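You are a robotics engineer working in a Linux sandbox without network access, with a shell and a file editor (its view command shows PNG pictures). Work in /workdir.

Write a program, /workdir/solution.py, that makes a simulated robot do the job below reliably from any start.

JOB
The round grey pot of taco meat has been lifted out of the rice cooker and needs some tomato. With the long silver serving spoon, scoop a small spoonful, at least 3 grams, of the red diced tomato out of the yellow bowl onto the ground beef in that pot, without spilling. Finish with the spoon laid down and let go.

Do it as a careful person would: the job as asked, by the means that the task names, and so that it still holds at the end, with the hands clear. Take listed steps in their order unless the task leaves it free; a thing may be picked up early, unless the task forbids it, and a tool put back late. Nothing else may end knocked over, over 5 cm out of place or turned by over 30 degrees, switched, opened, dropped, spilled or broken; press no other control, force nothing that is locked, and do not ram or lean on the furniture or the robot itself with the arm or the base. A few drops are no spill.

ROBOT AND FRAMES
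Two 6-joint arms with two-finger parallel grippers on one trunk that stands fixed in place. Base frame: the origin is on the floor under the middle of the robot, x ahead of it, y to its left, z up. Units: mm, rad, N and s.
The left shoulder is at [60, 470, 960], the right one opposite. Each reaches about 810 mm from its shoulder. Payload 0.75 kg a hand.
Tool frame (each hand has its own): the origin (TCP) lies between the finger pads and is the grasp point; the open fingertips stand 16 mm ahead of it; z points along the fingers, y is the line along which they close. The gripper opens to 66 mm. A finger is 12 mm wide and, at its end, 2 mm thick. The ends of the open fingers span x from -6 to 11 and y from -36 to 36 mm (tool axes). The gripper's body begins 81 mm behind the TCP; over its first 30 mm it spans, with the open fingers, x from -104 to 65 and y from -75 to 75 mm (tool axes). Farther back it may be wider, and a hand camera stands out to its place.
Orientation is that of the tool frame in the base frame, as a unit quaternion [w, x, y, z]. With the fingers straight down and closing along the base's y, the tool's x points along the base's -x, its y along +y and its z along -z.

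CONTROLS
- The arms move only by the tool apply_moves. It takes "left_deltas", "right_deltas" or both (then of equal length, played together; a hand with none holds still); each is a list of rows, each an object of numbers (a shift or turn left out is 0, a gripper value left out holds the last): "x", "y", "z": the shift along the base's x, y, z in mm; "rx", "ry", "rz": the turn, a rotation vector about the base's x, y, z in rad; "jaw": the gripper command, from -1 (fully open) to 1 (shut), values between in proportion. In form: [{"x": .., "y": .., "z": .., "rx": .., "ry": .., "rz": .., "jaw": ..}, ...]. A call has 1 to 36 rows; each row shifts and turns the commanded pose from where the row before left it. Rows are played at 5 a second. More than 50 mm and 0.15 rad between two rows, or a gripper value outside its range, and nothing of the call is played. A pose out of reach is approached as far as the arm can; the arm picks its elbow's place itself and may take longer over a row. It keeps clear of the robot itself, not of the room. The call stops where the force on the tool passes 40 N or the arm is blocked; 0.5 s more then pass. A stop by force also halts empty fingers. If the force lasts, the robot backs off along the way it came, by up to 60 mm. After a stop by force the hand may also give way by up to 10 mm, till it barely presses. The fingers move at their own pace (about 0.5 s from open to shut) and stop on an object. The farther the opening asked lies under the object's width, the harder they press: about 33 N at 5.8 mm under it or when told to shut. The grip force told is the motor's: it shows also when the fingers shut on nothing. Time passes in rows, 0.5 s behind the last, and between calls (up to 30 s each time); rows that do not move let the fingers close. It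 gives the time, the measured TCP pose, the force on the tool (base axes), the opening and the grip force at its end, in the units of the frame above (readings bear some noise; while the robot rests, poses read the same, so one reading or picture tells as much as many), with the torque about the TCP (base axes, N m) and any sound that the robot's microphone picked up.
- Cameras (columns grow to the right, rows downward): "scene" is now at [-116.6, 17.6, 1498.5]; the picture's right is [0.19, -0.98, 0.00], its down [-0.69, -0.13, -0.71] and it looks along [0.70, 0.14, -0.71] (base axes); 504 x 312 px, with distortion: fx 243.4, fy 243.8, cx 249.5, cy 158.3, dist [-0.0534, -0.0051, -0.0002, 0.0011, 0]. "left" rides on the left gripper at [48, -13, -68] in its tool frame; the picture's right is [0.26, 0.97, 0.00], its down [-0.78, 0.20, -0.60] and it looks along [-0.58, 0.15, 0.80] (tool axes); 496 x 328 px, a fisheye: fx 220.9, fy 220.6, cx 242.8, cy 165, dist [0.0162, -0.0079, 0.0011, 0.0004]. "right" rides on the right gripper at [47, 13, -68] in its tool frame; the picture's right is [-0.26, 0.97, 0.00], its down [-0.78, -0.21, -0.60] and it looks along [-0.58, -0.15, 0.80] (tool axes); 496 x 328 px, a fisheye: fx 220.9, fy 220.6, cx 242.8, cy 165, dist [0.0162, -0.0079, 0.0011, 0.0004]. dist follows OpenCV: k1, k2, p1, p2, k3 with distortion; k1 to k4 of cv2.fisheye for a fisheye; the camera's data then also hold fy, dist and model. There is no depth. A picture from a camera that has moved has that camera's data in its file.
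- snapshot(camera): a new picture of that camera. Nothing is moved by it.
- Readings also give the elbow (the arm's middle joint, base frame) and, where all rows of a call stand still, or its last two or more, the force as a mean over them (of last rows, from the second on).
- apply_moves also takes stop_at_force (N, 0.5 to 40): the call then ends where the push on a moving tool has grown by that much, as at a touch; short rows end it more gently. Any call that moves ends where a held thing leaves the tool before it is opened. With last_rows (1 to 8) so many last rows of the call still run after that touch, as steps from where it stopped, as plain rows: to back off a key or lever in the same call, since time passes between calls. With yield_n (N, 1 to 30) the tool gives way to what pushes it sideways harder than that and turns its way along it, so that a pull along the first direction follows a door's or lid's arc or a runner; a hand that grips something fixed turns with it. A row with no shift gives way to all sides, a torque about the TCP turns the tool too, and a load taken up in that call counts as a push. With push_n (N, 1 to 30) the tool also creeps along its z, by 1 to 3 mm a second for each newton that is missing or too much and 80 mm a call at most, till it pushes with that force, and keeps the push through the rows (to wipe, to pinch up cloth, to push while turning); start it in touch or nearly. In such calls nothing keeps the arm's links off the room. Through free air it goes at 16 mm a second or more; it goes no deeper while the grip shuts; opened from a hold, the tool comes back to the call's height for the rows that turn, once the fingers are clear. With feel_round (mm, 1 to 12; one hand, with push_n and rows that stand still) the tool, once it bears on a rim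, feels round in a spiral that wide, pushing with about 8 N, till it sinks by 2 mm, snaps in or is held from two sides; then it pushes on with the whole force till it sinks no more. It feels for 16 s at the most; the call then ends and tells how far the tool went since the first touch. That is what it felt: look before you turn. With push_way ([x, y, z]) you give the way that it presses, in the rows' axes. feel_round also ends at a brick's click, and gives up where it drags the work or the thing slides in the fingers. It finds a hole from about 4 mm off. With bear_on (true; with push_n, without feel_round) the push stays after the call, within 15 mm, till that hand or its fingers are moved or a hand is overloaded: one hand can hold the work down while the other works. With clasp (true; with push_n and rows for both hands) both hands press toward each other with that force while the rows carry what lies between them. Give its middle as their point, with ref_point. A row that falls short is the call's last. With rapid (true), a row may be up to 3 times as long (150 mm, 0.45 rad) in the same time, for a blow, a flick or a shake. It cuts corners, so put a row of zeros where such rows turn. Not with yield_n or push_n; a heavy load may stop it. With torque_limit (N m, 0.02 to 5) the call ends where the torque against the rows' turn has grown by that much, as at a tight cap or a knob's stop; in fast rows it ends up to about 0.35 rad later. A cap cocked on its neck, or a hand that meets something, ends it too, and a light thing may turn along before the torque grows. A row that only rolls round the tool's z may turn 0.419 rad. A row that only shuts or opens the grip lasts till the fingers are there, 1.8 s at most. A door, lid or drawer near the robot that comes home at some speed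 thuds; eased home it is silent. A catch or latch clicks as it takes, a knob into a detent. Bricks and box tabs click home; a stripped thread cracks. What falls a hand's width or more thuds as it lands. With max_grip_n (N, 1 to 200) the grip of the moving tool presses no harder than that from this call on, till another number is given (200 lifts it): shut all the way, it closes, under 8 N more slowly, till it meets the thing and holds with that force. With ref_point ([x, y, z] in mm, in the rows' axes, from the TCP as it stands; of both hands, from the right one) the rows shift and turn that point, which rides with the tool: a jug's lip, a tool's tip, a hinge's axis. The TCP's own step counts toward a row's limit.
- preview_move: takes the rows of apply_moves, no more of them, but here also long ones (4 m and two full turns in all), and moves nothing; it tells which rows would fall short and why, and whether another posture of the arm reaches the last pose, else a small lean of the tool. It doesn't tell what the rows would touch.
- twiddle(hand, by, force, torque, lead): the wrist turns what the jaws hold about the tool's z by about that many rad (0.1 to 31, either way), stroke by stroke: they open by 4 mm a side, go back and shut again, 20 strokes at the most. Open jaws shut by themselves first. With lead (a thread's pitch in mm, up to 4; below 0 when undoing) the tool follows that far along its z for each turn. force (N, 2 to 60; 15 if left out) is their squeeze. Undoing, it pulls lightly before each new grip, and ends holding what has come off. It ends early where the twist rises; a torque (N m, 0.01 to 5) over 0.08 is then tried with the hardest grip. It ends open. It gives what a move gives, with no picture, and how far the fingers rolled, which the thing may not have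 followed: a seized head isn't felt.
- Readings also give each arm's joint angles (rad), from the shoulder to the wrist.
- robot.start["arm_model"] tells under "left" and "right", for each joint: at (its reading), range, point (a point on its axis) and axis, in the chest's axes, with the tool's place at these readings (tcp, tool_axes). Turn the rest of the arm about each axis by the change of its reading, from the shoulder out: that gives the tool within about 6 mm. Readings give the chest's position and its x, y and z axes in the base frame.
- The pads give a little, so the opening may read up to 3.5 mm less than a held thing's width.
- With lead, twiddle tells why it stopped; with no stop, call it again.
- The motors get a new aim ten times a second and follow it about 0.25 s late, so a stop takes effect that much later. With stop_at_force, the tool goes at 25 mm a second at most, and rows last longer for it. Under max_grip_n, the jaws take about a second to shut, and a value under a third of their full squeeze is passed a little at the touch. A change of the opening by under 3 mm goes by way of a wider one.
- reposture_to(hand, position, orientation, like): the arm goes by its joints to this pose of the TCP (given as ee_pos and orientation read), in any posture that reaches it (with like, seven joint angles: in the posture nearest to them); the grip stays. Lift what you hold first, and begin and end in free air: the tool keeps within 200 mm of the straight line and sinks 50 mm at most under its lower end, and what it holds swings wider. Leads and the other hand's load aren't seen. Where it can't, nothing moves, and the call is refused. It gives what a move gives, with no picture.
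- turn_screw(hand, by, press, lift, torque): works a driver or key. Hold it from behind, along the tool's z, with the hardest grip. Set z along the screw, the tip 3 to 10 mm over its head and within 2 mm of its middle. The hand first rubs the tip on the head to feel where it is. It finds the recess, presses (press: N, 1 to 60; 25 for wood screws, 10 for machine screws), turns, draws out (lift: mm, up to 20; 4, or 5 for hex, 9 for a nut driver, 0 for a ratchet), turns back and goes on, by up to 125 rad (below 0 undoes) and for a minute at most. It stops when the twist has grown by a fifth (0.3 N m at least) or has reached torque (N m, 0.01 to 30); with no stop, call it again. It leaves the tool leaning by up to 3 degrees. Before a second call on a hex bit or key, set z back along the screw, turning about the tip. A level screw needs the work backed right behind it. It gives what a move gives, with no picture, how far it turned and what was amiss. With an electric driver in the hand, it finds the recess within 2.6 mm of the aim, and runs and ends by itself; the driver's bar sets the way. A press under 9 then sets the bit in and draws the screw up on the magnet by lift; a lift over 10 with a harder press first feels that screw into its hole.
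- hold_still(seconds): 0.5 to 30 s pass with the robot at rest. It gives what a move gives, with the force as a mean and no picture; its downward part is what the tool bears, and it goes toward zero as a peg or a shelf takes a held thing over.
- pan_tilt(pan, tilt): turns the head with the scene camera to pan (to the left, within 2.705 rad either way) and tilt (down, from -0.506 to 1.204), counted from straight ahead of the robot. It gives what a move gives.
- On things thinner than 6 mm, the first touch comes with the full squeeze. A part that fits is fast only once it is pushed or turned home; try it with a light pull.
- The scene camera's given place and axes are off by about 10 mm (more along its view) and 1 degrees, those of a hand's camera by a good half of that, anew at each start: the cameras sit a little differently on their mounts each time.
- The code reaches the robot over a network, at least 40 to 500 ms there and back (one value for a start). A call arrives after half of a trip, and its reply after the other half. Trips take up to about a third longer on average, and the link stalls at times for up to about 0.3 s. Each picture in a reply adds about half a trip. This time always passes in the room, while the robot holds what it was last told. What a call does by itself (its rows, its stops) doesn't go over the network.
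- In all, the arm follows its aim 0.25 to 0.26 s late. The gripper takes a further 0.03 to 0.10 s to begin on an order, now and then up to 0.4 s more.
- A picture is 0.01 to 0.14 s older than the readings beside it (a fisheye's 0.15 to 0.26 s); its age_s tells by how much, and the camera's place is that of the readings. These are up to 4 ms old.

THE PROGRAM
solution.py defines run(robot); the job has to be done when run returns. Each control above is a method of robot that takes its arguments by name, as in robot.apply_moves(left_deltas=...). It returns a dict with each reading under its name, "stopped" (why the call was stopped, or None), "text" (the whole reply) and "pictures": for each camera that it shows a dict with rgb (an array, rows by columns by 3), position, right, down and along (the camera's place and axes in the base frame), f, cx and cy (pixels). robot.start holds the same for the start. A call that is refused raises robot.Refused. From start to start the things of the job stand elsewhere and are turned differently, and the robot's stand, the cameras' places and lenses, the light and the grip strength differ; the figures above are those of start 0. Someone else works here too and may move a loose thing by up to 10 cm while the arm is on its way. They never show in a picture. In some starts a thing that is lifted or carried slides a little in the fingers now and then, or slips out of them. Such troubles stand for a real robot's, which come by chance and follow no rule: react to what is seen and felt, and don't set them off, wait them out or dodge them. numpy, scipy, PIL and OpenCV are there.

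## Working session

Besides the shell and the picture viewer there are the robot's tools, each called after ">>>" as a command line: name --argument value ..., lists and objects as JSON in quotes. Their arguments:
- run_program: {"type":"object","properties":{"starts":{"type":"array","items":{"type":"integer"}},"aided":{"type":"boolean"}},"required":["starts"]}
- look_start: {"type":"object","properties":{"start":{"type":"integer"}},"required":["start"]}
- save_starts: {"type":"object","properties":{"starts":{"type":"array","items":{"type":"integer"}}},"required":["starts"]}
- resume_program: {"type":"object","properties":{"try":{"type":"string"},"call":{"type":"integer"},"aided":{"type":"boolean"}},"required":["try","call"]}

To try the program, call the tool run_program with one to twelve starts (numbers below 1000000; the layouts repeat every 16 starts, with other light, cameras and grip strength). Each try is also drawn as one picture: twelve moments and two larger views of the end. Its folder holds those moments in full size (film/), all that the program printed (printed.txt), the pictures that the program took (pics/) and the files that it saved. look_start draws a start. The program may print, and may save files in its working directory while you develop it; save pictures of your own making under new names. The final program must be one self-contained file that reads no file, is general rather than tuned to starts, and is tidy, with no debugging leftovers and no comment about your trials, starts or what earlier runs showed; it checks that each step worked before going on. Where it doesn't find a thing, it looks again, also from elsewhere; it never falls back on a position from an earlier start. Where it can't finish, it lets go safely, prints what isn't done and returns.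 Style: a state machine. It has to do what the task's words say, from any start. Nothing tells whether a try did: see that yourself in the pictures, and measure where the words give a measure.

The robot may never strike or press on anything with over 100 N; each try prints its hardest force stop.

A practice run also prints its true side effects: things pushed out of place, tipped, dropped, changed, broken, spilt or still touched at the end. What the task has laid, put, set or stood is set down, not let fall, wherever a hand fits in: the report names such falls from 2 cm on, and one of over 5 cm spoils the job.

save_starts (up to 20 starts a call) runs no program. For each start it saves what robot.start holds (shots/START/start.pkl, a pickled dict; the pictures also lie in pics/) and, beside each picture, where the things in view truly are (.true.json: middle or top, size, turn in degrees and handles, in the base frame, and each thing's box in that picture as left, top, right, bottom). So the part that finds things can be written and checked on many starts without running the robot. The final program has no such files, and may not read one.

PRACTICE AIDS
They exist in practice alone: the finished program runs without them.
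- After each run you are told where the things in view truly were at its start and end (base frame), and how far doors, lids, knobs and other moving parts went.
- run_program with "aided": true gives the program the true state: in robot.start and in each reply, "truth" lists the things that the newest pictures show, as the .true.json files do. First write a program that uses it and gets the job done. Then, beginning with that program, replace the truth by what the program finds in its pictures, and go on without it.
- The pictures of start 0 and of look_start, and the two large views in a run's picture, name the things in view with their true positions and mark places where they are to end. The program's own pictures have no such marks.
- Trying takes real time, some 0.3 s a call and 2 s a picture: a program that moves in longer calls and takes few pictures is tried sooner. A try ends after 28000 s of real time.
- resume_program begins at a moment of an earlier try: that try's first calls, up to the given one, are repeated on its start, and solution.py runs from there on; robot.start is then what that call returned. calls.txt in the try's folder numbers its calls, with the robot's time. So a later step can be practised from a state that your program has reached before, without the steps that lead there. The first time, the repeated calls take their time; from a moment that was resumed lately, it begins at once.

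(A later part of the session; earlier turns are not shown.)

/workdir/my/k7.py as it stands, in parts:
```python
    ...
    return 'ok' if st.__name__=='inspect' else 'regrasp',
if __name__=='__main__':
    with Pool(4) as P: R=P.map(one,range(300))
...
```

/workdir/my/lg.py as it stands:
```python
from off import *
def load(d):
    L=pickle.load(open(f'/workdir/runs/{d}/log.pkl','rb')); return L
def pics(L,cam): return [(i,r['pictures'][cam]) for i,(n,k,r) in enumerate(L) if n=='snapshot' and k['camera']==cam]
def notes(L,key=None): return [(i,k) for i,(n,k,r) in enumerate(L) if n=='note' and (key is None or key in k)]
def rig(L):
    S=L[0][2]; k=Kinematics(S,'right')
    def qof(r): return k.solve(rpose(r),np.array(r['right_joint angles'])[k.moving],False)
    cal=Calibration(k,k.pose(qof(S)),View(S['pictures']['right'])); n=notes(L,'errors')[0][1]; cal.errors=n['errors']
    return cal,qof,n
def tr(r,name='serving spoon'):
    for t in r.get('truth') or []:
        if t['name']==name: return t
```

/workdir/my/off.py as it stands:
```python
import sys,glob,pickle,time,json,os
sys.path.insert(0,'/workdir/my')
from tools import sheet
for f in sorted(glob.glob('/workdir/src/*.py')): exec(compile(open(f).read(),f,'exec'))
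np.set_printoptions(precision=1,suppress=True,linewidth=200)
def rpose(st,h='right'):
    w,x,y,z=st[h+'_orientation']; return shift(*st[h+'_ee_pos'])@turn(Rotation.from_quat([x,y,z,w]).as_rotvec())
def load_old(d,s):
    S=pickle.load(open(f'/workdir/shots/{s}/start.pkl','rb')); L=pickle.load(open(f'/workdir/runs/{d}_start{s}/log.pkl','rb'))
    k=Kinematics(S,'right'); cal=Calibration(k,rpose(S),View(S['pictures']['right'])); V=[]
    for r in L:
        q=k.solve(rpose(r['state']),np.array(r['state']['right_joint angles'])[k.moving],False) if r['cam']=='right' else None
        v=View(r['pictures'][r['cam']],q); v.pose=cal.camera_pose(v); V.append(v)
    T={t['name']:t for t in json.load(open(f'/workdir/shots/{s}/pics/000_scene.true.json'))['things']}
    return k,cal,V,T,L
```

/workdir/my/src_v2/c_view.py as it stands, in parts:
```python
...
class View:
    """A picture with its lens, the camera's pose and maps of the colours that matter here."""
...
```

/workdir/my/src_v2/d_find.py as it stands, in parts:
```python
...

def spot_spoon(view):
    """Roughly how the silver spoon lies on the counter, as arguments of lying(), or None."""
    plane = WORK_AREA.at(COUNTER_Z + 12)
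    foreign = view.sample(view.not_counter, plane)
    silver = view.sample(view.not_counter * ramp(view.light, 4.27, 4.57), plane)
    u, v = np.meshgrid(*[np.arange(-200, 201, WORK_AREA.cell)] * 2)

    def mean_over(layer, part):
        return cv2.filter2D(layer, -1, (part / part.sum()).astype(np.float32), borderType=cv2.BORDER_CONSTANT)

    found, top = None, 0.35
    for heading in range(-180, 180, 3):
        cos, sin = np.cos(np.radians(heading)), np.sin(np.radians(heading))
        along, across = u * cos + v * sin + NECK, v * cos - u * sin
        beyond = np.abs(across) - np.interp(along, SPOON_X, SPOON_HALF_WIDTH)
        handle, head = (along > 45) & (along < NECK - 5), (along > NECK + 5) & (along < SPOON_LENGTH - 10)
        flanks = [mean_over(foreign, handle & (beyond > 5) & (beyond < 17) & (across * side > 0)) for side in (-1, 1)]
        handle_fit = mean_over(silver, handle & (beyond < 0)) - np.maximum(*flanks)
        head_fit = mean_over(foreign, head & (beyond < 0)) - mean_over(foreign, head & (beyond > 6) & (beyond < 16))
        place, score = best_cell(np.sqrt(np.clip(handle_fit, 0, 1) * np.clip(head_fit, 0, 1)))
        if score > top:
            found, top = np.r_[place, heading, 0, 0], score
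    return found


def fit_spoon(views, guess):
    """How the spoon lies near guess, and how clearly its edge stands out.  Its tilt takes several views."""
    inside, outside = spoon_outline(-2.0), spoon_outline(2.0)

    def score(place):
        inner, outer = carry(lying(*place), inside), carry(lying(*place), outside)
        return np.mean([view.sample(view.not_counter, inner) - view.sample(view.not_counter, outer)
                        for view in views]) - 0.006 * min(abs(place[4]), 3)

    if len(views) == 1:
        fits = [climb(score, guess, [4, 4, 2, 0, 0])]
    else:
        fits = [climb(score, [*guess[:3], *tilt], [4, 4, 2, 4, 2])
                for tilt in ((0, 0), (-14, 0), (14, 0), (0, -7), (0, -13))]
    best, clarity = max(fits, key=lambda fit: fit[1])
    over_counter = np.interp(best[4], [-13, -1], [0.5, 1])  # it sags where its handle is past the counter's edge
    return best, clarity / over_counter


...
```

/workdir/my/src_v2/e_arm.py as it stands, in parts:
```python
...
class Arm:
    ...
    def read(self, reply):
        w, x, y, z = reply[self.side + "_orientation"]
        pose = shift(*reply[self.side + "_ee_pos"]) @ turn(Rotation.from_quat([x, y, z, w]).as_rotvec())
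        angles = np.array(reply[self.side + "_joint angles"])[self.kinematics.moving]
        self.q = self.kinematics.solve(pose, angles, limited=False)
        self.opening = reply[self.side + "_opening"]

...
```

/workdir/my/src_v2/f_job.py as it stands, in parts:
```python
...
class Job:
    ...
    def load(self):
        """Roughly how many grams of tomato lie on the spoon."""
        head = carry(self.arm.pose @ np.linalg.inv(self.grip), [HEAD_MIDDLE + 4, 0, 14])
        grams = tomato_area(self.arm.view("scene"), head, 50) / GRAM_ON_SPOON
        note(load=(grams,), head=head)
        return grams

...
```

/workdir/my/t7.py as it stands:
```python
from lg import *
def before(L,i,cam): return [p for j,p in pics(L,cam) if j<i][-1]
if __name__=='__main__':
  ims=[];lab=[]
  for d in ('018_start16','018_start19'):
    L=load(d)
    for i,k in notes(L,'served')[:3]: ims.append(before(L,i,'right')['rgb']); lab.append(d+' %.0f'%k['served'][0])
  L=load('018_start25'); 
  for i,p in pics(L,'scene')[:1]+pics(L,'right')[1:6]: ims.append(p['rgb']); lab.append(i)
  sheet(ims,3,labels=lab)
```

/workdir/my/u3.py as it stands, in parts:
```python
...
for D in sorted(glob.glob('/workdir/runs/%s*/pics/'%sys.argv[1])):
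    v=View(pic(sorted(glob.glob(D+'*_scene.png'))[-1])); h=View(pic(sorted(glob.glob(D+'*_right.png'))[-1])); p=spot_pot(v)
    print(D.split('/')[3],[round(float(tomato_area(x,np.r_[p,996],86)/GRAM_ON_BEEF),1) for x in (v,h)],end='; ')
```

View /workdir/my/v.png

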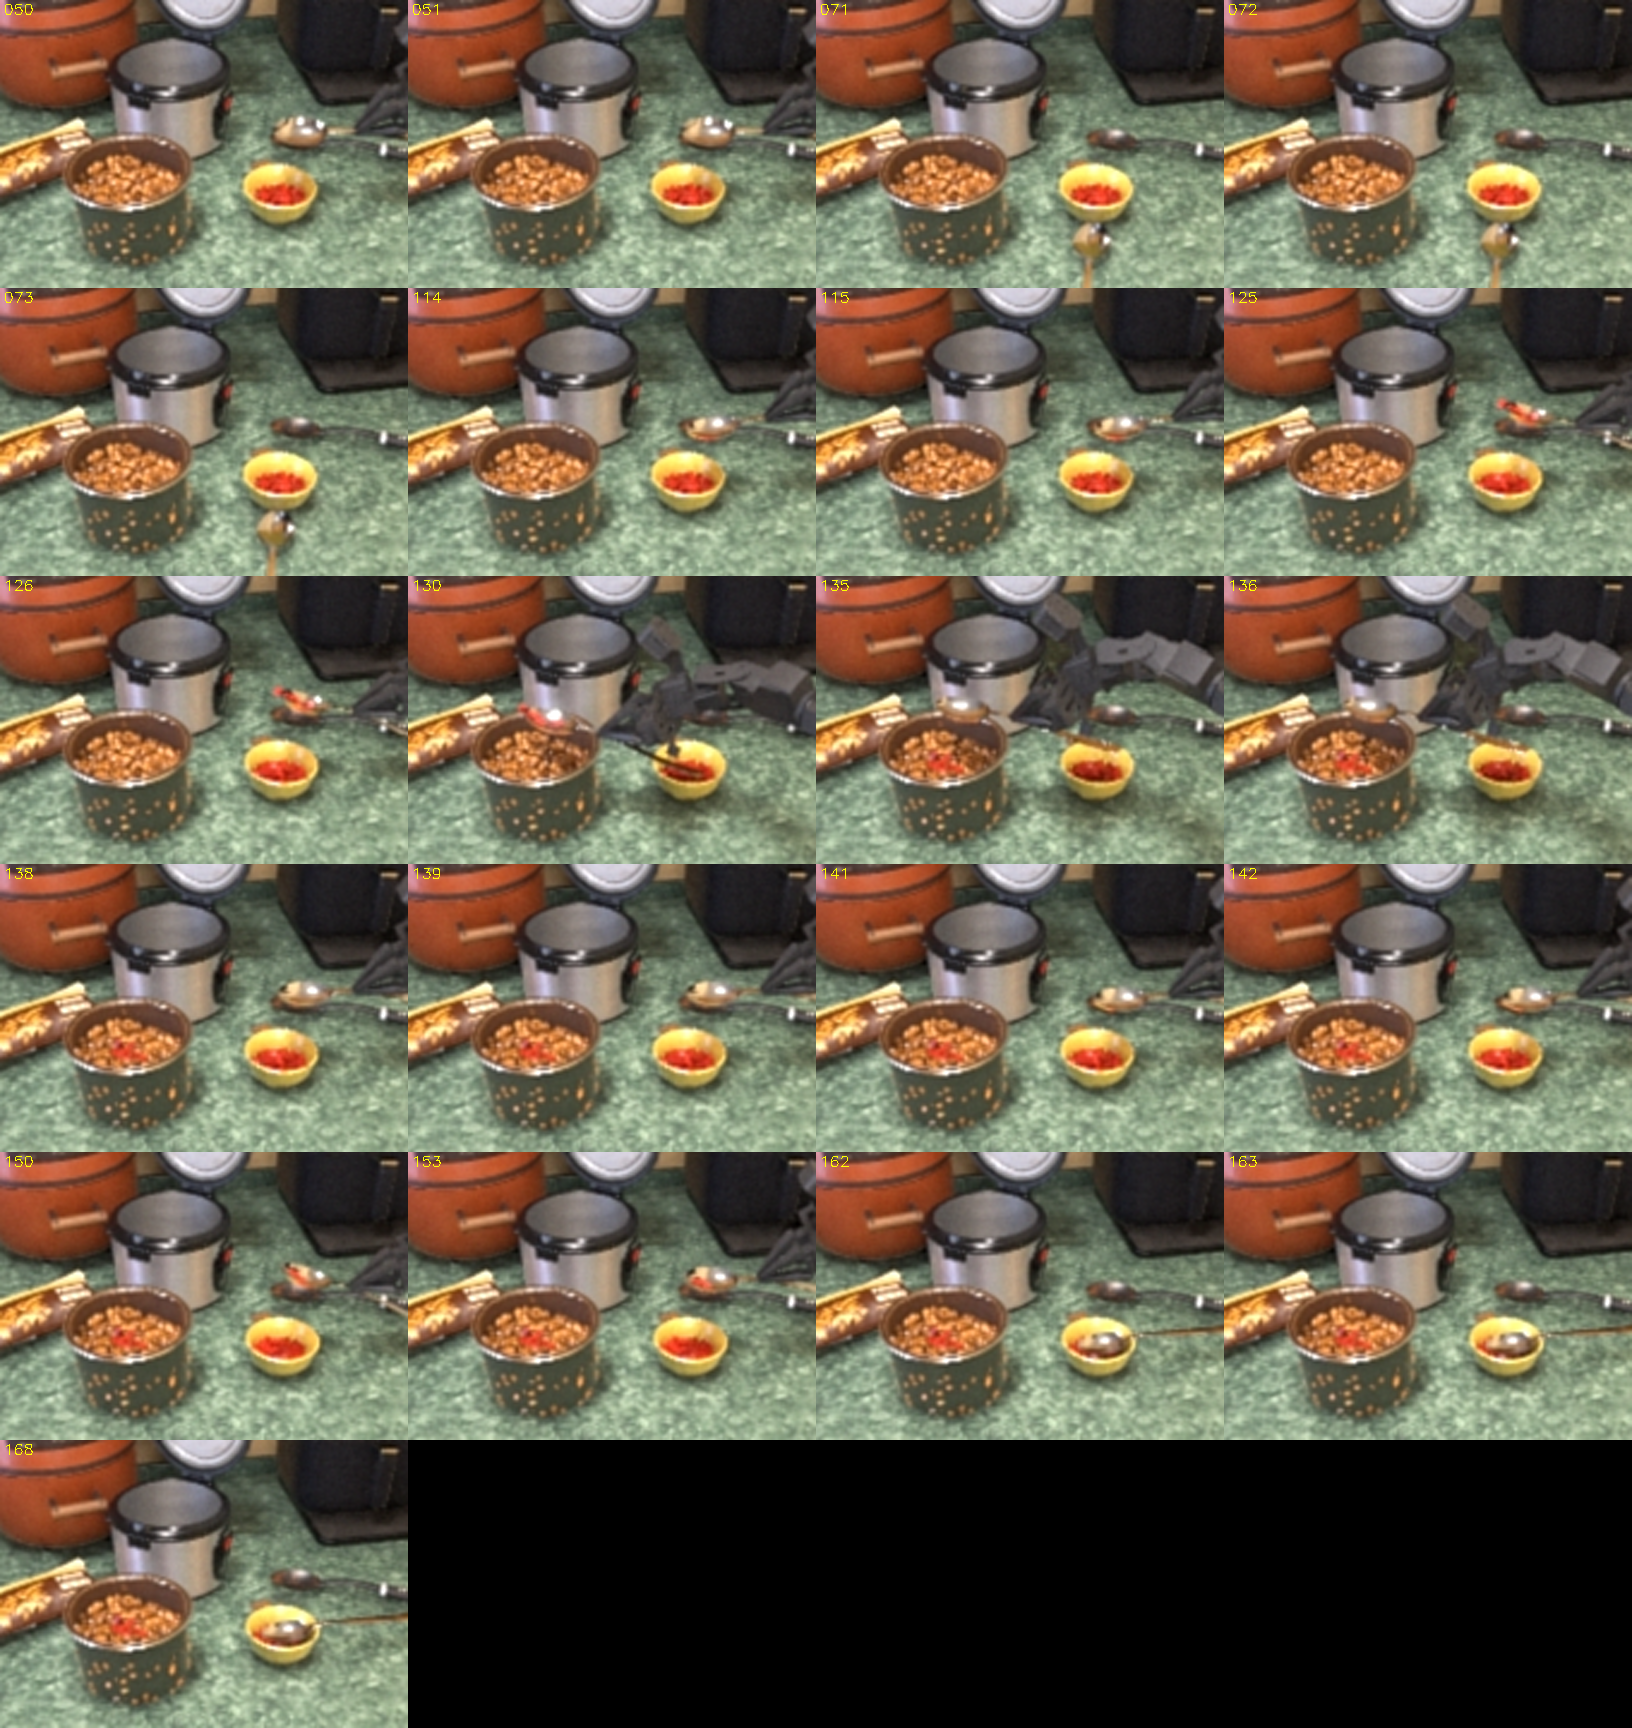

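```bash
cd /workdir/my && cat > u4.py <<'EOF'
from off import *
import off,glob,json,inspect,re
from multiprocessing import Pool
src=open('/workdir/src/d_find.py').read(); f=src[src.index('def spot_spoon'):src.index('def fit_spoon')]
exec(f.replace('None, 0.35','None, 0.0').replace('return found','return found,top').replace('def spot_spoon','def sp2'))
def pic(f):
    d=json.load(open(f[:-4]+'.json')); d['rgb']=cv2.imread(f)[...,::-1].copy(); return d
def one(D):
    cv2.setNumThreads(1)
    F=sorted(glob.glob(D+'*_scene.png')); out=[]
    for f in (F[3],F[-5],F[-1]):
        p,t=sp2(View(pic(f))); out.append('%s %.2f'%(p[:3].astype(int),t))
    return D.split('/')[3]+'  '+' | '.join(out)
if __name__=='__main__':
    with Pool(4) as P: print('\n'.join(P.map(one,sorted(glob.glob('/workdir/runs/03[25]*/pics/')))))
EOF
python u4.py
```

```text
032_start200  [ 388 -144   -3] 0.89 | [856  88 -63] 0.21 | [ 396 -112    3] 0.88
032_start201  [ 544 -152    0] 0.86 | [ 844 -296  -24] 0.21 | [ 544 -120    3] 0.90
032_start202  [ 436 -132    0] 0.94 | [640 240  54] 0.17 | [ 436 -108   -3] 0.93
032_start203  [ 512 -196   -3] 0.89 | [600  80   0] 0.14 | [ 516 -172    0] 0.89
032_start204  [ 528 -120    0] 0.91 | [752 248  42] 0.22 | [520 -92   3] 0.93
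032_start205  [ 372 -132    0] 0.90 | [840  76  12] 0.26 | [ 380 -108    0] 0.92
032_start206  [ 504 -152    0] 0.90 | [ 792 -320   72] 0.19 | [ 500 -120    3] 0.92
032_start207  [ 468 -208    0] 0.91 | [888  64  93] 0.16 | [ 472 -184   -3] 0.90
032_start208  [ 480 -152    0] 0.90 | [876 108  87] 0.21 | [ 480 -120    3] 0.91
032_start209  [ 376 -140    0] 0.90 | [844  84  12] 0.34 | [ 376 -112    0] 0.92
032_start210  [ 432 -132    0] 0.94 | [ 840   76 -180] 0.22 | [ 436 -104    0] 0.94
032_start211  [ 408 -156    0] 0.92 | [864  84 -66] 0.21 | [ 400 -128    3] 0.89
035_start1000  [ 384 -144    0] 0.91 | [856  84 -48] 0.21 | [ 388 -116    0] 0.94
035_start1001  [ 496 -132   -3] 0.90 | [ 568  112 -177] 0.16 | [ 500 -108    0] 0.93
035_start1002  [ 436 -136    0] 0.92 | [ 728 -308   72] 0.19 | [ 440 -108    0] 0.93
035_start1003  [ 504 -196   -3] 0.89 | [ 800 -272  -33] 0.24 | [ 676 -436  -90] 0.49
035_start1004  [ 524 -116    0] 0.95 | [692 172  15] 0.18 | [532 -92   0] 0.94
035_start1005  [ 388 -144    0] 0.93 | [ 624 -464 -117] 0.35 | [ 384 -116    0] 0.91
035_start1006  [ 488 -140    0] 0.93 | [888 132  93] 0.17 | [ 488 -112    0] 0.96
035_start1007  [ 472 -212    0] 0.90 | [688  40   3] 0.16 | [ 464 -180    0] 0.95
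035_start1008  [ 488 -148    0] 0.92 | [880 124  93] 0.20 | [ 492 -116    0] 0.94
035_start1009  [ 380 -136    0] 0.94 | [852  96 -57] 0.20 | [ 388 -112    0] 0.91
035_start1010  [ 456 -136    0] 0.92 | [884 144  93] 0.18 | [ 464 -104    0] 0.93
035_start1011  [ 404 -132    0] 0.92 | [864 108 -66] 0.23 | [ 396 -112    0] 0.92
```

```bash
cd /workdir/my && cat > u5.py <<'EOF'
from u4 import *
from t7 import load,notes,pics,tr
def one(d):
    cv2.setNumThreads(1)
    L=load(d); out=[]
    for i,k in notes(L,'survey')[:6]:
        j,p=[x for x in pics(L,'scene') if x[0]<i][-1]; pl,t=sp2(View(p)); out.append('dip%.0f h%d %.2f'%(k['survey'][-1],pl[2],t))
    return d+'  '+' | '.join(out)
if __name__=='__main__':
    with Pool(4) as P: print('\n'.join(P.map(one,['030_start17','030_start18','030_start21','030_start22','031_start21','031_start22','033_start213','033_start249'])))
EOF
python u5.py
```

```text
030_start17  dip-0 h0 0.92 | dip-8 h0 0.72 | dip-1 h3 0.92 | dip-1 h21 0.82 | dip0 h-24 0.95 | dip0 h-21 0.89
030_start18  dip-0 h0 0.92 | dip-5 h-15 0.78 | dip-2 h-15 0.92 | dip-4 h0 0.84 | dip-2 h-3 0.89 | dip0 h9 0.91
030_start21  dip0 h0 0.93 | dip-13 h3 0.61 | dip-13 h3 0.61 | dip-13 h3 0.60 | dip-13 h6 0.60 | dip-13 h3 0.60
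030_start22  dip0 h0 0.90 | dip-2 h-33 0.79 | dip-2 h-33 0.79 | dip-0 h-6 0.88 | dip-10 h-12 0.64 | dip-10 h-12 0.65
031_start21  dip0 h0 0.92 | dip-14 h3 0.60 | dip-14 h3 0.61
031_start22  dip0 h0 0.90 | dip-14 h-12 0.63 | dip-10 h-12 0.63 | dip-1 h-12 0.95
033_start213  dip-0 h0 0.92 | dip-2 h3 0.89
033_start249  dip0 h0 0.94 | dip-1 h3 0.89
```

```bash
cd /workdir/my && cat > u6.py <<'EOF'
from u4 import *
from t7 import load,notes,pics,tr
def one(d):
    cv2.setNumThreads(1)
    try: L=load(d)
    except Exception: return ''
    out=[]; last=None
    for i,(nm,k,r) in enumerate(L):
        t=tr(r)
        if nm=='snapshot' and k['camera']=='scene' and t and t['centre'][2]<916:
            ee=[x[2]['right_ee_pos'] for x in L[:i] if 'right_ee_pos' in x[2]][-1]
            key=np.r_[t['centre'],t.get('yaw',0)]
            if ee[1]>-370 or (last is not None and np.abs(key-last).max()<1.5): continue
            last=key; pl,s=sp2(View(r['pictures']['scene'])); out.append(round(s,2))
    return '%s %s; '%(d,out) if out and min(out)<.85 else '.'*len(out)
if __name__=='__main__':
    ds=[f.split('/')[3] for f in sorted(glob.glob('/workdir/runs/*/log.pkl')) if 18<=int(f.split('/')[3][:3])<=29]
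    with Pool(4) as P: print(''.join(P.map(one,ds)))
    L=load('031_start19'); print([ (i,*sp2(View(p))) for i,p in pics(L,'right')[:5]])
EOF
python u6.py
```

```text
018_start16 [0.88, 0.93, 0.89, 0.92, 0.76]; ......021_start19 [0.92, 0.91, 0.74]; ...........023_start18 [0.91, 0.78, 0.87, 0.79, 0.88, 0.84, 0.88, 0.8]; .....023_start22 [0.9, 0.93, 0.74, 0.93, 0.92]; ....023_start26 [0.9, 0.91, 0.91, 0.93, 0.92, 0.78]; ................029_start17 [0.91, 0.7, 0.87, 0.92, 0.93, 0.73]; 029_start18 [0.91, 0.79]; 029_start21 [0.93, 0.67]; 029_start22 [0.9, 0.77, 0.9, 0.59]; 
[(17, array([ 256., -472.,  -90.,    0.,    0.]), 0.5178492665290833), (20, array([ 420., -140.,    0.,    0.,    0.]), 0.7639612555503845), (35, array([ 252., -472.,  -93.,    0.,    0.]), 0.7204648852348328), (50, array([ 256., -472.,  -90.,    0.,    0.]), 0.7128375768661499), (52, array([ 256., -472.,  -90.,    0.,    0.]), 0.7086269855499268)]
```

```bash
cd /workdir && md5sum solution.py && wc -l src/* && cat src/a_head.py src/f_job.py
```

```text
f90f25e9a581f5eeda46556749d2bcc3  solution.py
   30 src/a_head.py
  124 src/b_geom.py
  161 src/c_view.py
  141 src/d_find.py
  117 src/e_arm.py
  436 src/f_job.py
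 1009 total
"""Spoon diced tomato from the yellow bowl onto the beef in the pot.

A state machine for the right arm.  It first calibrates the arm and the cameras on the pattern of the
counter, then takes the spoon, scoops, tips the spoonful into the pot and lays the spoon down again.
Lengths are in mm; angles are in degrees, except for joint angles and rotation vectors (rad).
"""
from collections import Counter
from itertools import product

import cv2
import numpy as np
from scipy.interpolate import PchipInterpolator
from scipy.ndimage import map_coordinates
from scipy.optimize import least_squares
from scipy.spatial.transform import Rotation

COUNTER_Z, COUNTER_COLOUR = 900.0, (116, 133, 109)
BOWL_RADIUS, BOWL_HEIGHT = 57.0, 50.0
BOWL_PROFILE = [(BOWL_RADIUS, BOWL_HEIGHT), (53, 35), (49, 22), (43, 11), (33, 3)]  # outer radius, height
POT_RADIUS, POT_HEIGHT, BEEF_HEIGHT = 94.0, 123.0, 91.0

# The spoon as it lies: x runs from the end of the handle to the tip, z is up from the counter.
SPOON_LENGTH, NECK, HEAD_MIDDLE = 268.0, 187.0, 224.0
SPOON_X = [0, 3, 9, 20, 40, 60, 86, 136, 156, 171, 186, 190, 197, 208, 222, 236, 250, 260, 266, 268]
SPOON_Z = [-1, -1, -1, -.7, 1, 3.3, 7, 16, 19, 20.5, 19.3, 19, 19, 18.5, 18, 18, 17.5, 17, 17, 17]
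SPOON_HALF_WIDTH = [2, 6, 8.5, 8.6, 8.5, 8, 7.2, 5.3, 4.6, 4.4, 5, 12, 20, 26.5, 28.5, 26.5, 20, 12.5, 6, 1]


class Trouble(Exception):
    """A step could not be done."""


# ---------------------------------------------------------------------------------------- the job

TRAVEL_Z = 1150.0
EASY_ELBOW = 0.85
HEAD_AIMS = [(-0.15, 0.75), (-0.45, 0.8), (0.15, 0.65), (-0.2, 1.0)]
LOOKOUTS = [(330, -300), (280, -130), (400, -130)]
POT_VIEWS = [(20, 90), (40, 80), (60, 70), (90, 60), (130, 50), (180, 45)]  # how far back, the fingers' dip

GRIP = shift(130, 0, 18.5) @ hand_attitude(0, 32)  # the hand's pose on the spoon
WIDE_OPENING = 30.0
HANDLE_SLOPE, HANDLE_TAPER = 0.18, 0.07
CRUMB_GRAMS, LEAST_GRAMS, AIMED_GRAMS = 0.7, 3.0, 4.0
GRAM_ON_SPOON, GRAM_ON_BEEF = 90.0, 200.0  # the square mm that a gram of the dice shows: heaped, and lying singly

# Ways of the spoon's leading edge: how far past the vessel's middle, how high over the counter, how far tipped.
HOVER = [(20, 150, 5)]
DIP = [(0, 90, 15), (-5, 62, 45), (-25, 45, 85)]
ENTRY = [(-32, 26, 85)]
STROKE = [(-24, 8, 82), (-8, 6, 68), (8, 6, 55), (22, 6, 45), (32, 8, 36), (40, 13, 28), (44, 22, 20), (44, 30, 15)]
RAISE = [(33, 44, 10), (22, 64, 6), (15, 105, -4)]
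LEVEL = [(15, 170, -24), (15, 172, -12)]
OVER_POT = [(10, 175, -10)]
POUR = [(0, 150, 10), (-10, 124, 35), (-12, 114, 70), (-15, 112, 110), (-15, 140, 110)]
LEAVE_POT = [(0, 170, 40), (10, 180, 0)]


class Tipping:
    """Tips the spoon over a point of its edge, sideways to the arm, where the wrist has room to turn.

    skew is the angle between the spoon's length and the way it is tipped; short draws it toward the arm.
    """

    def __init__(self, centre, bearing, skew, short=0.0):
        self.frame = shift(*centre, COUNTER_Z) @ attitude(bearing) @ shift(2 - short) @ attitude(87)
        angle = np.arctan(28.5 / 46 * np.tan(np.radians(skew)))
        self.edge = attitude(-skew) @ shift(-222 - 46 * np.cos(angle), -28.5 * np.sin(angle), -17)

    def poses(self, way):
        return [self.frame @ shift(ahead, 0, height) @ attitude(0, tipped) for ahead, height, tipped in way]


def viewpoint(place, heading, back, z, dip):
    """A pose of the hand that stands back from a place and points toward it."""
    return shift(*place[:2], z) @ attitude(heading) @ shift(-back) @ hand_attitude(0, dip)


class Job:
    """Each state does one step, checks it and gives the next state."""
    MOST_VISITS = 10

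    def __init__(self, robot):
        self.robot = robot
        self.arm, self.idle_arm = Arm(robot, "right"), Arm(robot, "left")
        self.head_aim = None
        self.sightings = {}
        self.spoon = self.home = self.bowl = self.bowl_bias = self.pot = None
        self.first_grip = self.tipping = None
        self.loaded = self.served = False
        self.first_opening = self.spoonful = self.poured = 0.0
        self.visits = Counter()

    def run(self):
        state = self.clear_view
        while state:
            self.visits[state] += 1
            state = self.attempt(state if self.visits[state] <= self.MOST_VISITS else self.give_up)

    def attempt(self, state):
        try:
            return state()
        except (Trouble, self.robot.Refused) as trouble:
            print(f"{state.__name__}: {trouble}")
            return self.recover

    # ------------------------------------------------------------------ states

    def clear_view(self):
        self.park(self.idle_arm)
        self.park(self.arm)
        return self.find

    def find(self):
        self.sightings = {spot: self.search(spot) for spot in (spot_pot, spot_bowl, spot_spoon)}
        self.pot, self.bowl, self.spoon = (place for _, place in self.sightings.values())
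        self.mind_vessels()
        return self.survey

    def survey(self):
        """Looks at spoon and bowl from several sides, which calibrates the arm and fixes where they are."""
        arm = self.arm
        middle, heading = carry(lying(*self.spoon), [SPOON_LENGTH / 2, 0, 0]), self.spoon[2]
        bearing = arm.bearing(self.bowl)
        first = list(dict.fromkeys(view for view, _ in self.sightings.values())) + [arm.look()]
        across = self.look_from(viewpoint(middle, 75, 90, 1075, 72))
        of_both = self.look_from(viewpoint(self.bowl, bearing + 20, 100, 1100, 70),
                                 viewpoint(self.bowl, bearing - 10, 110, 1075, 75),
                                 viewpoint(middle, heading - 25, 100, 1075, 70),
                                 viewpoint(middle, heading, 30, 1070, 100))
        close = self.look_from(viewpoint(middle, heading, 35, 990, 98))
        if not of_both or not arm.model.fit(first + across + of_both + close, middle):
            raise Trouble("the pictures of the counter don't agree")

        pot_view, bowl_view, _ = (view for view, _ in self.sightings.values())
        pot, bowl, spoon = places = [spot(view) for spot, (view, _) in self.sightings.items()]
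        if any(place is None for place in places):
            raise Trouble("a thing was lost from view")
        self.pot = fit_pot([pot_view], pot)[0]
        self.bowl, bowl_clarity = fit_bowl(of_both, bowl)
        self.bowl_bias = self.bowl - fit_bowl([bowl_view], bowl)[0]
        self.spoon, spoon_clarity = fit_spoon(across + of_both + close, spoon)
        self.mind_vessels()
        note(survey=(bowl_clarity, spoon_clarity, *self.bowl_bias, *self.spoon[3:]), errors=arm.model.errors, b=self.bowl, p=self.pot, s=self.spoon)
        if spoon_clarity < 0.22 or bowl_clarity < 0.1 or np.linalg.norm(self.bowl_bias) > 10:
            raise Trouble("spoon or bowl is not where it was first seen")
        return self.grasp

    def grasp(self):
        """Pinches the handle by its edges, near the spoon's balance point."""
        arm, spoon = self.arm, lying(*self.spoon)
        arm.open_to(WIDE_OPENING)
        goal = self.choose_grasp()
        arm.follow([shift(z=45) @ goal @ attitude(0, 25)])
        self.confirm_spoon(slack=10)
        arm.follow([shift(z=16) @ goal], 10, 3)
        arm.settle(shift(z=12) @ goal, 2.5)
        self.confirm_spoon()
        arm.follow([shift(z=5) @ goal], 4)
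        arm.settle(goal, 2.0)
        along, aside, above = difference(arm.pose, goal)[0] @ spoon[:3, :3]
        note(grasp=(along, aside, above))
        if abs(along) > 5 or abs(aside) > 4 or abs(above) > 2.5:
            return self.grasp
        # The fingers centre the handle, and the spoon's head sags a little.
        self.first_grip = shift(y=-aside) @ np.linalg.inv(spoon) @ arm.pose @ attitude(0, -2)
        if self.home is None:
            self.home = self.spoon[:3] + [7 * max(0, -self.spoon[4]), 0, 0]  # farther in if it sags over the edge
        arm.open_to(0)
        self.first_opening = arm.opening
        self.check_pinch()
        return self.lift

    def lift(self):
        """Draws the spoon up, clear of the vessels' rims."""
        clear = self.way_clear(lying(*self.spoon), 21) @ self.arm.pose
        self.arm.follow([shift(z=10) @ clear, shift(z=135) @ clear], 8)
        self.check_grip()
        self.swing()
        self.check_grip()
        return self.approach_bowl

    def approach_bowl(self):
        self.hover_over_bowl()
        self.check_grip()
        self.find_pot_again()
        return self.approach_bowl if self.find_bowl_again() else self.scoop

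    def scoop(self):
        """Enters steeply at one wall, sweeps along the floor and comes up level at the other."""
        self.move_spoon(DIP, 15, 4)
        self.check_grip()
        self.loaded = True
        self.arm.settle(*self.tipping.poses(ENTRY), 2.5, self.tipping.edge @ self.grip)
        self.move_spoon(STROKE, 4, 2, touching=True)
        self.move_spoon(RAISE)
        self.move_spoon(LEVEL)
        self.spoonful = self.load()
        return self.carry_to_pot if self.spoonful > CRUMB_GRAMS else self.approach_bowl

    def carry_to_pot(self):
        self.find_pot_again()
        self.tipping = self.choose_tipping(self.pot, [(65, 0), (70, 0), (75, 0), (80, 20), (80, 40)],
                                           OVER_POT + POUR + LEAVE_POT)
        hold = self.tipping.edge @ self.grip
        over_pot, = self.tipping.poses(OVER_POT)
        way = difference(self.arm.pose @ np.linalg.inv(hold), over_pot)[0]
        self.arm.follow([shift(*way[:2]) @ over_pot], 7, 3, hold)
        self.move_spoon(OVER_POT)
        return self.carry_to_pot if self.find_pot_again() else self.pour

    def pour(self):
        for _ in range(2):
            self.move_spoon(POUR)
            self.loaded, self.spoonful, self.poured = False, 0.0, self.poured + self.spoonful
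            self.move_spoon(LEAVE_POT, 15, 6)
            if self.load() < CRUMB_GRAMS:
                break
        enough = self.poured > AIMED_GRAMS or self.on_beef(self.arm.view("scene")) >= LEAST_GRAMS
        return self.lay_down if enough else self.approach_bowl

    def lay_down(self):
        self.swing()
        arm, goal = self.arm, self.choose_rest()
        arm.follow([shift(z=150) @ goal, shift(z=60) @ goal], 20, 5)
        arm.follow([shift(z=16) @ goal], 10, 3)
        arm.settle(shift(z=11) @ goal, 3.0)
        arm.follow([shift(z=1) @ goal], 3)
        note(down=tuple(arm.pose[:3, 3] - goal[:3, 3]))
        if not self.spoon_is_down:
            raise Trouble("the spoon did not come down to the counter")
        self.release()
        return self.inspect if self.poured else self.clear_view

    def inspect(self):
        """Measures the tomato on the beef from above and sees that the spoon lies on the counter."""
        self.park(self.arm)
        self.find_pot_again()
        views = [self.arm.view("scene")]
        poses = (viewpoint(self.pot, self.arm.bearing(self.pot), back, 1120, dip) for back, dip in POT_VIEWS)
        views += self.look_from(*[pose for pose in poses if self.arm.plan([pose])][:1])
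        grams = max(self.on_beef(view) for view in views)
        note(served=[self.on_beef(view) for view in views])
        self.served = grams >= LEAST_GRAMS
        self.park(self.arm)
        if not self.served:
            print("inspect: there is too little tomato on the beef")
            return self.find
        self.search(spot_spoon)
        print(f"Done: {grams:.1f} g of tomato or more is on the beef, and the spoon lies on the counter.")

    def recover(self):
        """Gets clear after a step went wrong and picks the step to go on with."""
        self.arm.rest()
        if not self.holding or self.spoon_is_down:
            self.release()
            return self.inspect if self.poured else self.clear_view
        self.arm.rise_to(self.arm.pose[2, 3] + POT_HEIGHT + 15 - self.spoon_clearance)
        if self.spoonful > CRUMB_GRAMS and self.visits[self.carry_to_pot] < 3:
            return self.carry_to_pot
        return self.tip_back if self.loaded else self.lay_down

    def tip_back(self):
        """Empties the spoon into the bowl."""
        self.find_bowl_again()
        self.hover_over_bowl()
        self.move_spoon(DIP + DIP[::-1] + HOVER)
        self.loaded, self.spoonful = False, 0.0
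        return self.lay_down

    def give_up(self):
        """Puts the spoon down as safely as it can, takes the hand away and tells what is left undone."""
        self.attempt(self.recover)
        if self.loaded:
            self.attempt(self.tip_back)
        for step in (self.lay_down, self.set_down_here):
            if self.holding:
                self.attempt(step)
        self.attempt(self.clear_view)
        print("Not done: " + ("the spoon is not seen lying on the counter." if self.served else
                              "a spoonful of tomato is not seen on the beef."))

    # ------------------------------------------------------------------ looking

    def search(self, spot):
        """Looks for a thing with the head aimed in several ways, then with the hand; gives view and place."""
        for aim in HEAD_AIMS:
            if aim != self.head_aim:
                self.robot.pan_tilt(pan=aim[0], tilt=aim[1])
                self.head_aim = aim
                self.arm.rest()
            view = self.arm.view("scene")
            if (place := spot(view)) is not None:
                return view, place
        for lookout in [] if self.holding else LOOKOUTS:
            for view in self.look_from(viewpoint(lookout, 20, 0, TRAVEL_Z, 90)):
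                if (place := spot(view)) is not None:
                    return view, place
        raise Trouble(f"the {spot.__name__.split('_')[1]} is not to be seen")

    def look_from(self, *poses):
        views = []
        for pose in poses:
            if self.arm.plan([pose]):
                self.arm.follow([pose])
                views.append(self.arm.look())
        return views

    def confirm_spoon(self, slack=np.inf):
        """Makes sure that the spoon still lies under the hand, within slack along its length."""
        place, clarity = fit_spoon([self.arm.look()], self.spoon)
        along, aside, _ = (np.linalg.inv(lying(*self.spoon)) @ lying(*place) @ GRIP - GRIP)[:3, 3]
        note(confirm=(along, aside, clarity))
        if clarity < 0.15 or abs(aside) > 5 or abs(along) > slack:
            raise Trouble("the spoon has been moved")

    def find_bowl_again(self):
        """Tells whether the bowl has been moved."""
        view, place = self.search(spot_bowl)
        place = fit_bowl([view], place)[0] + self.bowl_bias
        note(bowl=tuple(place - self.bowl))
        moved = np.linalg.norm(place - self.bowl) > 3
        if moved:
            self.bowl = place
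            self.mind_vessels()
        return moved

    def find_pot_again(self):
        """Tells whether the pot has been moved."""
        view, place = self.search(spot_pot)
        place = fit_pot([view], place)[0]
        note(pot=tuple(place - self.pot))
        moved = np.linalg.norm(place - self.pot) > 10
        if moved:
            self.pot = place
            self.mind_vessels()
        return moved

    def load(self):
        """Roughly how many grams of tomato lie on the spoon."""
        head = carry(self.arm.pose @ np.linalg.inv(self.grip), [HEAD_MIDDLE + 4, 0, 14])
        grams = tomato_area(self.arm.view("scene"), head, 50) / GRAM_ON_SPOON
        note(load=(grams,), head=head)
        return grams

    def on_beef(self, view):
        """How many grams of tomato, at the least, lie in the pot."""
        return tomato_area(view, [*self.pot, COUNTER_Z + BEEF_HEIGHT + 5], POT_RADIUS - 8) / GRAM_ON_BEEF

    # ------------------------------------------------------------------ handling

    @property
    def holding(self):
        return self.first_grip is not None and self.arm.opening > 1.0

    @property
    def grip(self):
        """The hand's pose on the spoon.  As the handle tapers, the opening tells how far it has slid out."""
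        narrowed = self.first_opening - self.arm.opening - 0.2
        slid = narrowed / HANDLE_TAPER if 0 < narrowed < 1.5 else 0.0
        return shift(slid, 0, 0.4 * slid) @ self.first_grip

    @property
    def spoon_clearance(self):
        """How far the lowest part of the held spoon is over the counter."""
        underside = [(0, 0, 0), (HEAD_MIDDLE, 0, 0), (SPOON_LENGTH, 0, SPOON_Z[-1])]
        return carry(self.arm.pose @ np.linalg.inv(self.grip), underside)[:, 2].min() - COUNTER_Z

    @property
    def spoon_is_down(self):
        return self.arm.pose[2, 3] < COUNTER_Z + self.grip[2, 3] + 10

    def check_pinch(self):
        if not 5 < self.arm.opening < 14:
            raise Trouble("the spoon is not held by the edges of its handle")

    def check_grip(self):
        """Asks for a new grip, up to a few times, where the spoon has slid or had to be taken awkwardly."""
        self.check_pinch()
        way, spin = difference(self.grip, GRIP)
        if self.visits[self.lift] < 4 and (abs(way[0]) > 9 or way[2] > 5 or np.degrees(abs(spin[1])) > 7):
            raise Trouble("the spoon sits badly in the fingers")

    def mind_vessels(self):
        self.arm.keep_off = [(self.bowl, BOWL_RADIUS, BOWL_HEIGHT), (self.pot, POT_RADIUS, POT_HEIGHT)]

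    def park(self, arm):
        arm.rise_to(TRAVEL_Z - 50)
        arm.follow([shift(300, 400 if arm.side == "left" else -400, TRAVEL_Z) @ hand_attitude(0, 90)])

    def choose_grasp(self):
        """The hand's pose for taking the spoon; it is steeper than usual where the wrist needs that."""
        spoon = lying(*self.spoon)
        goal = spoon @ GRIP
        along = np.arange(80.0, 160)
        handle = carry(spoon, np.c_[along, 0 * along, np.interp(along, SPOON_X, SPOON_Z)])
        overhang = along[handle[:, 2] < COUNTER_Z + 1].max(initial=0)
        if overhang > GRIP[0, 3] - 8:  # the fingers only find room beyond the counter's edge
            back = max(0, GRIP[0, 3] + 26 - overhang)
            goal = spoon @ shift(-back, 0, -back * HANDLE_SLOPE) @ GRIP
        else:
            goal[2, 3] = max(goal[2, 3], COUNTER_Z + 17.5 + abs(goal[2, 1]) * WIDE_OPENING / 2)
        for steeper in (0, 6, 12, 20, 30):
            pose = shift(z=steeper / 8) @ goal @ attitude(0, steeper)
            if self.arm.plan([shift(z=45) @ pose @ attitude(0, 25), pose, shift(z=135) @ pose]):
                note(steeper=(steeper, overhang)) if steeper or overhang else None
                return pose
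        raise Trouble("the spoon is out of reach")

    def choose_rest(self):
        """The hand's pose for laying the spoon down, close to where it lay."""
        for heading in (self.home[2], 0, -15, -30):
            spoon = lying(*self.home[:2], heading)
            goal = self.way_clear(spoon, 120) @ spoon @ self.grip @ attitude(0, 3)
            if self.arm.plan([shift(z=150) @ goal, goal, goal @ np.linalg.inv(self.grip) @ GRIP @ attitude(0, -5)]):
                return goal
        raise Trouble("no place for the spoon is within reach")

    def choose_tipping(self, centre, options, way):
        """The first of the options (skew, short) that leaves reach to spare on this way, or else the best."""
        def elbow_bend(tipping):
            path = self.arm.plan(tipping.poses(way), hold=tipping.edge @ self.grip)
            return min(EASY_ELBOW, *(q[2] for q in path)) if path else 0.0

        best = max((Tipping(centre, self.arm.bearing(centre), *option) for option in options), key=elbow_bend)
        note(tipping=(round(-heading_of(best.edge[:, 0])), 0))
        if not elbow_bend(best):
            raise Trouble("the spoon can't be brought there")
        return best

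    def hover_over_bowl(self):
        self.tipping = self.choose_tipping(self.bowl, [(skew, 0) for skew in (30, 34, 40, 50, 60)],
                                           HOVER + DIP + ENTRY + STROKE + RAISE + LEVEL)
        self.move_spoon(HOVER, *((7, 3) if self.loaded else (20, 5)))

    def move_spoon(self, way, step=7, turn_step=3, touching=False):
        self.arm.follow(self.tipping.poses(way), step, turn_step, self.tipping.edge @ self.grip, touching)
        if not self.holding:
            raise Trouble("the spoon has slipped out of the fingers")

    def swing(self):
        """A pose from which the spoon can be turned either way without the wrist going straight."""
        shoulder = self.arm.kinematics.shoulder
        self.arm.follow([viewpoint(shoulder, self.arm.bearing(self.bowl), -470, 1115, 45)], 20, 5)

    def way_clear(self, spoon, aside):
        """A short shift that leaves room between spoon and vessels, sideways rather than to the counter's edge."""
        def room(way):
            return min(np.linalg.norm(outline + way - centre, axis=1).min() - radius
                       for centre, radius, _ in self.arm.keep_off)

        outline = carry(spoon, spoon_outline())[:, :2]
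        ways = sorted(product(range(-24, 1, 3), range(-aside, aside + 1, 3)), key=lambda way: abs(way[1]) - 2 * way[0])
        return shift(*max(ways, key=lambda way: min(room(way), 15)))

    def set_down_here(self):
        clear = self.way_clear(self.arm.pose @ np.linalg.inv(self.grip), 120) @ self.arm.pose
        if self.arm.plan([clear]):
            self.arm.follow([clear], 10)
        self.arm.lower(self.spoon_clearance)
        self.release()

    def release(self):
        self.first_grip, self.loaded, self.spoonful = None, False, 0.0
        self.arm.open_to(WIDE_OPENING)
        self.arm.rise_to(COUNTER_Z + 120)
```

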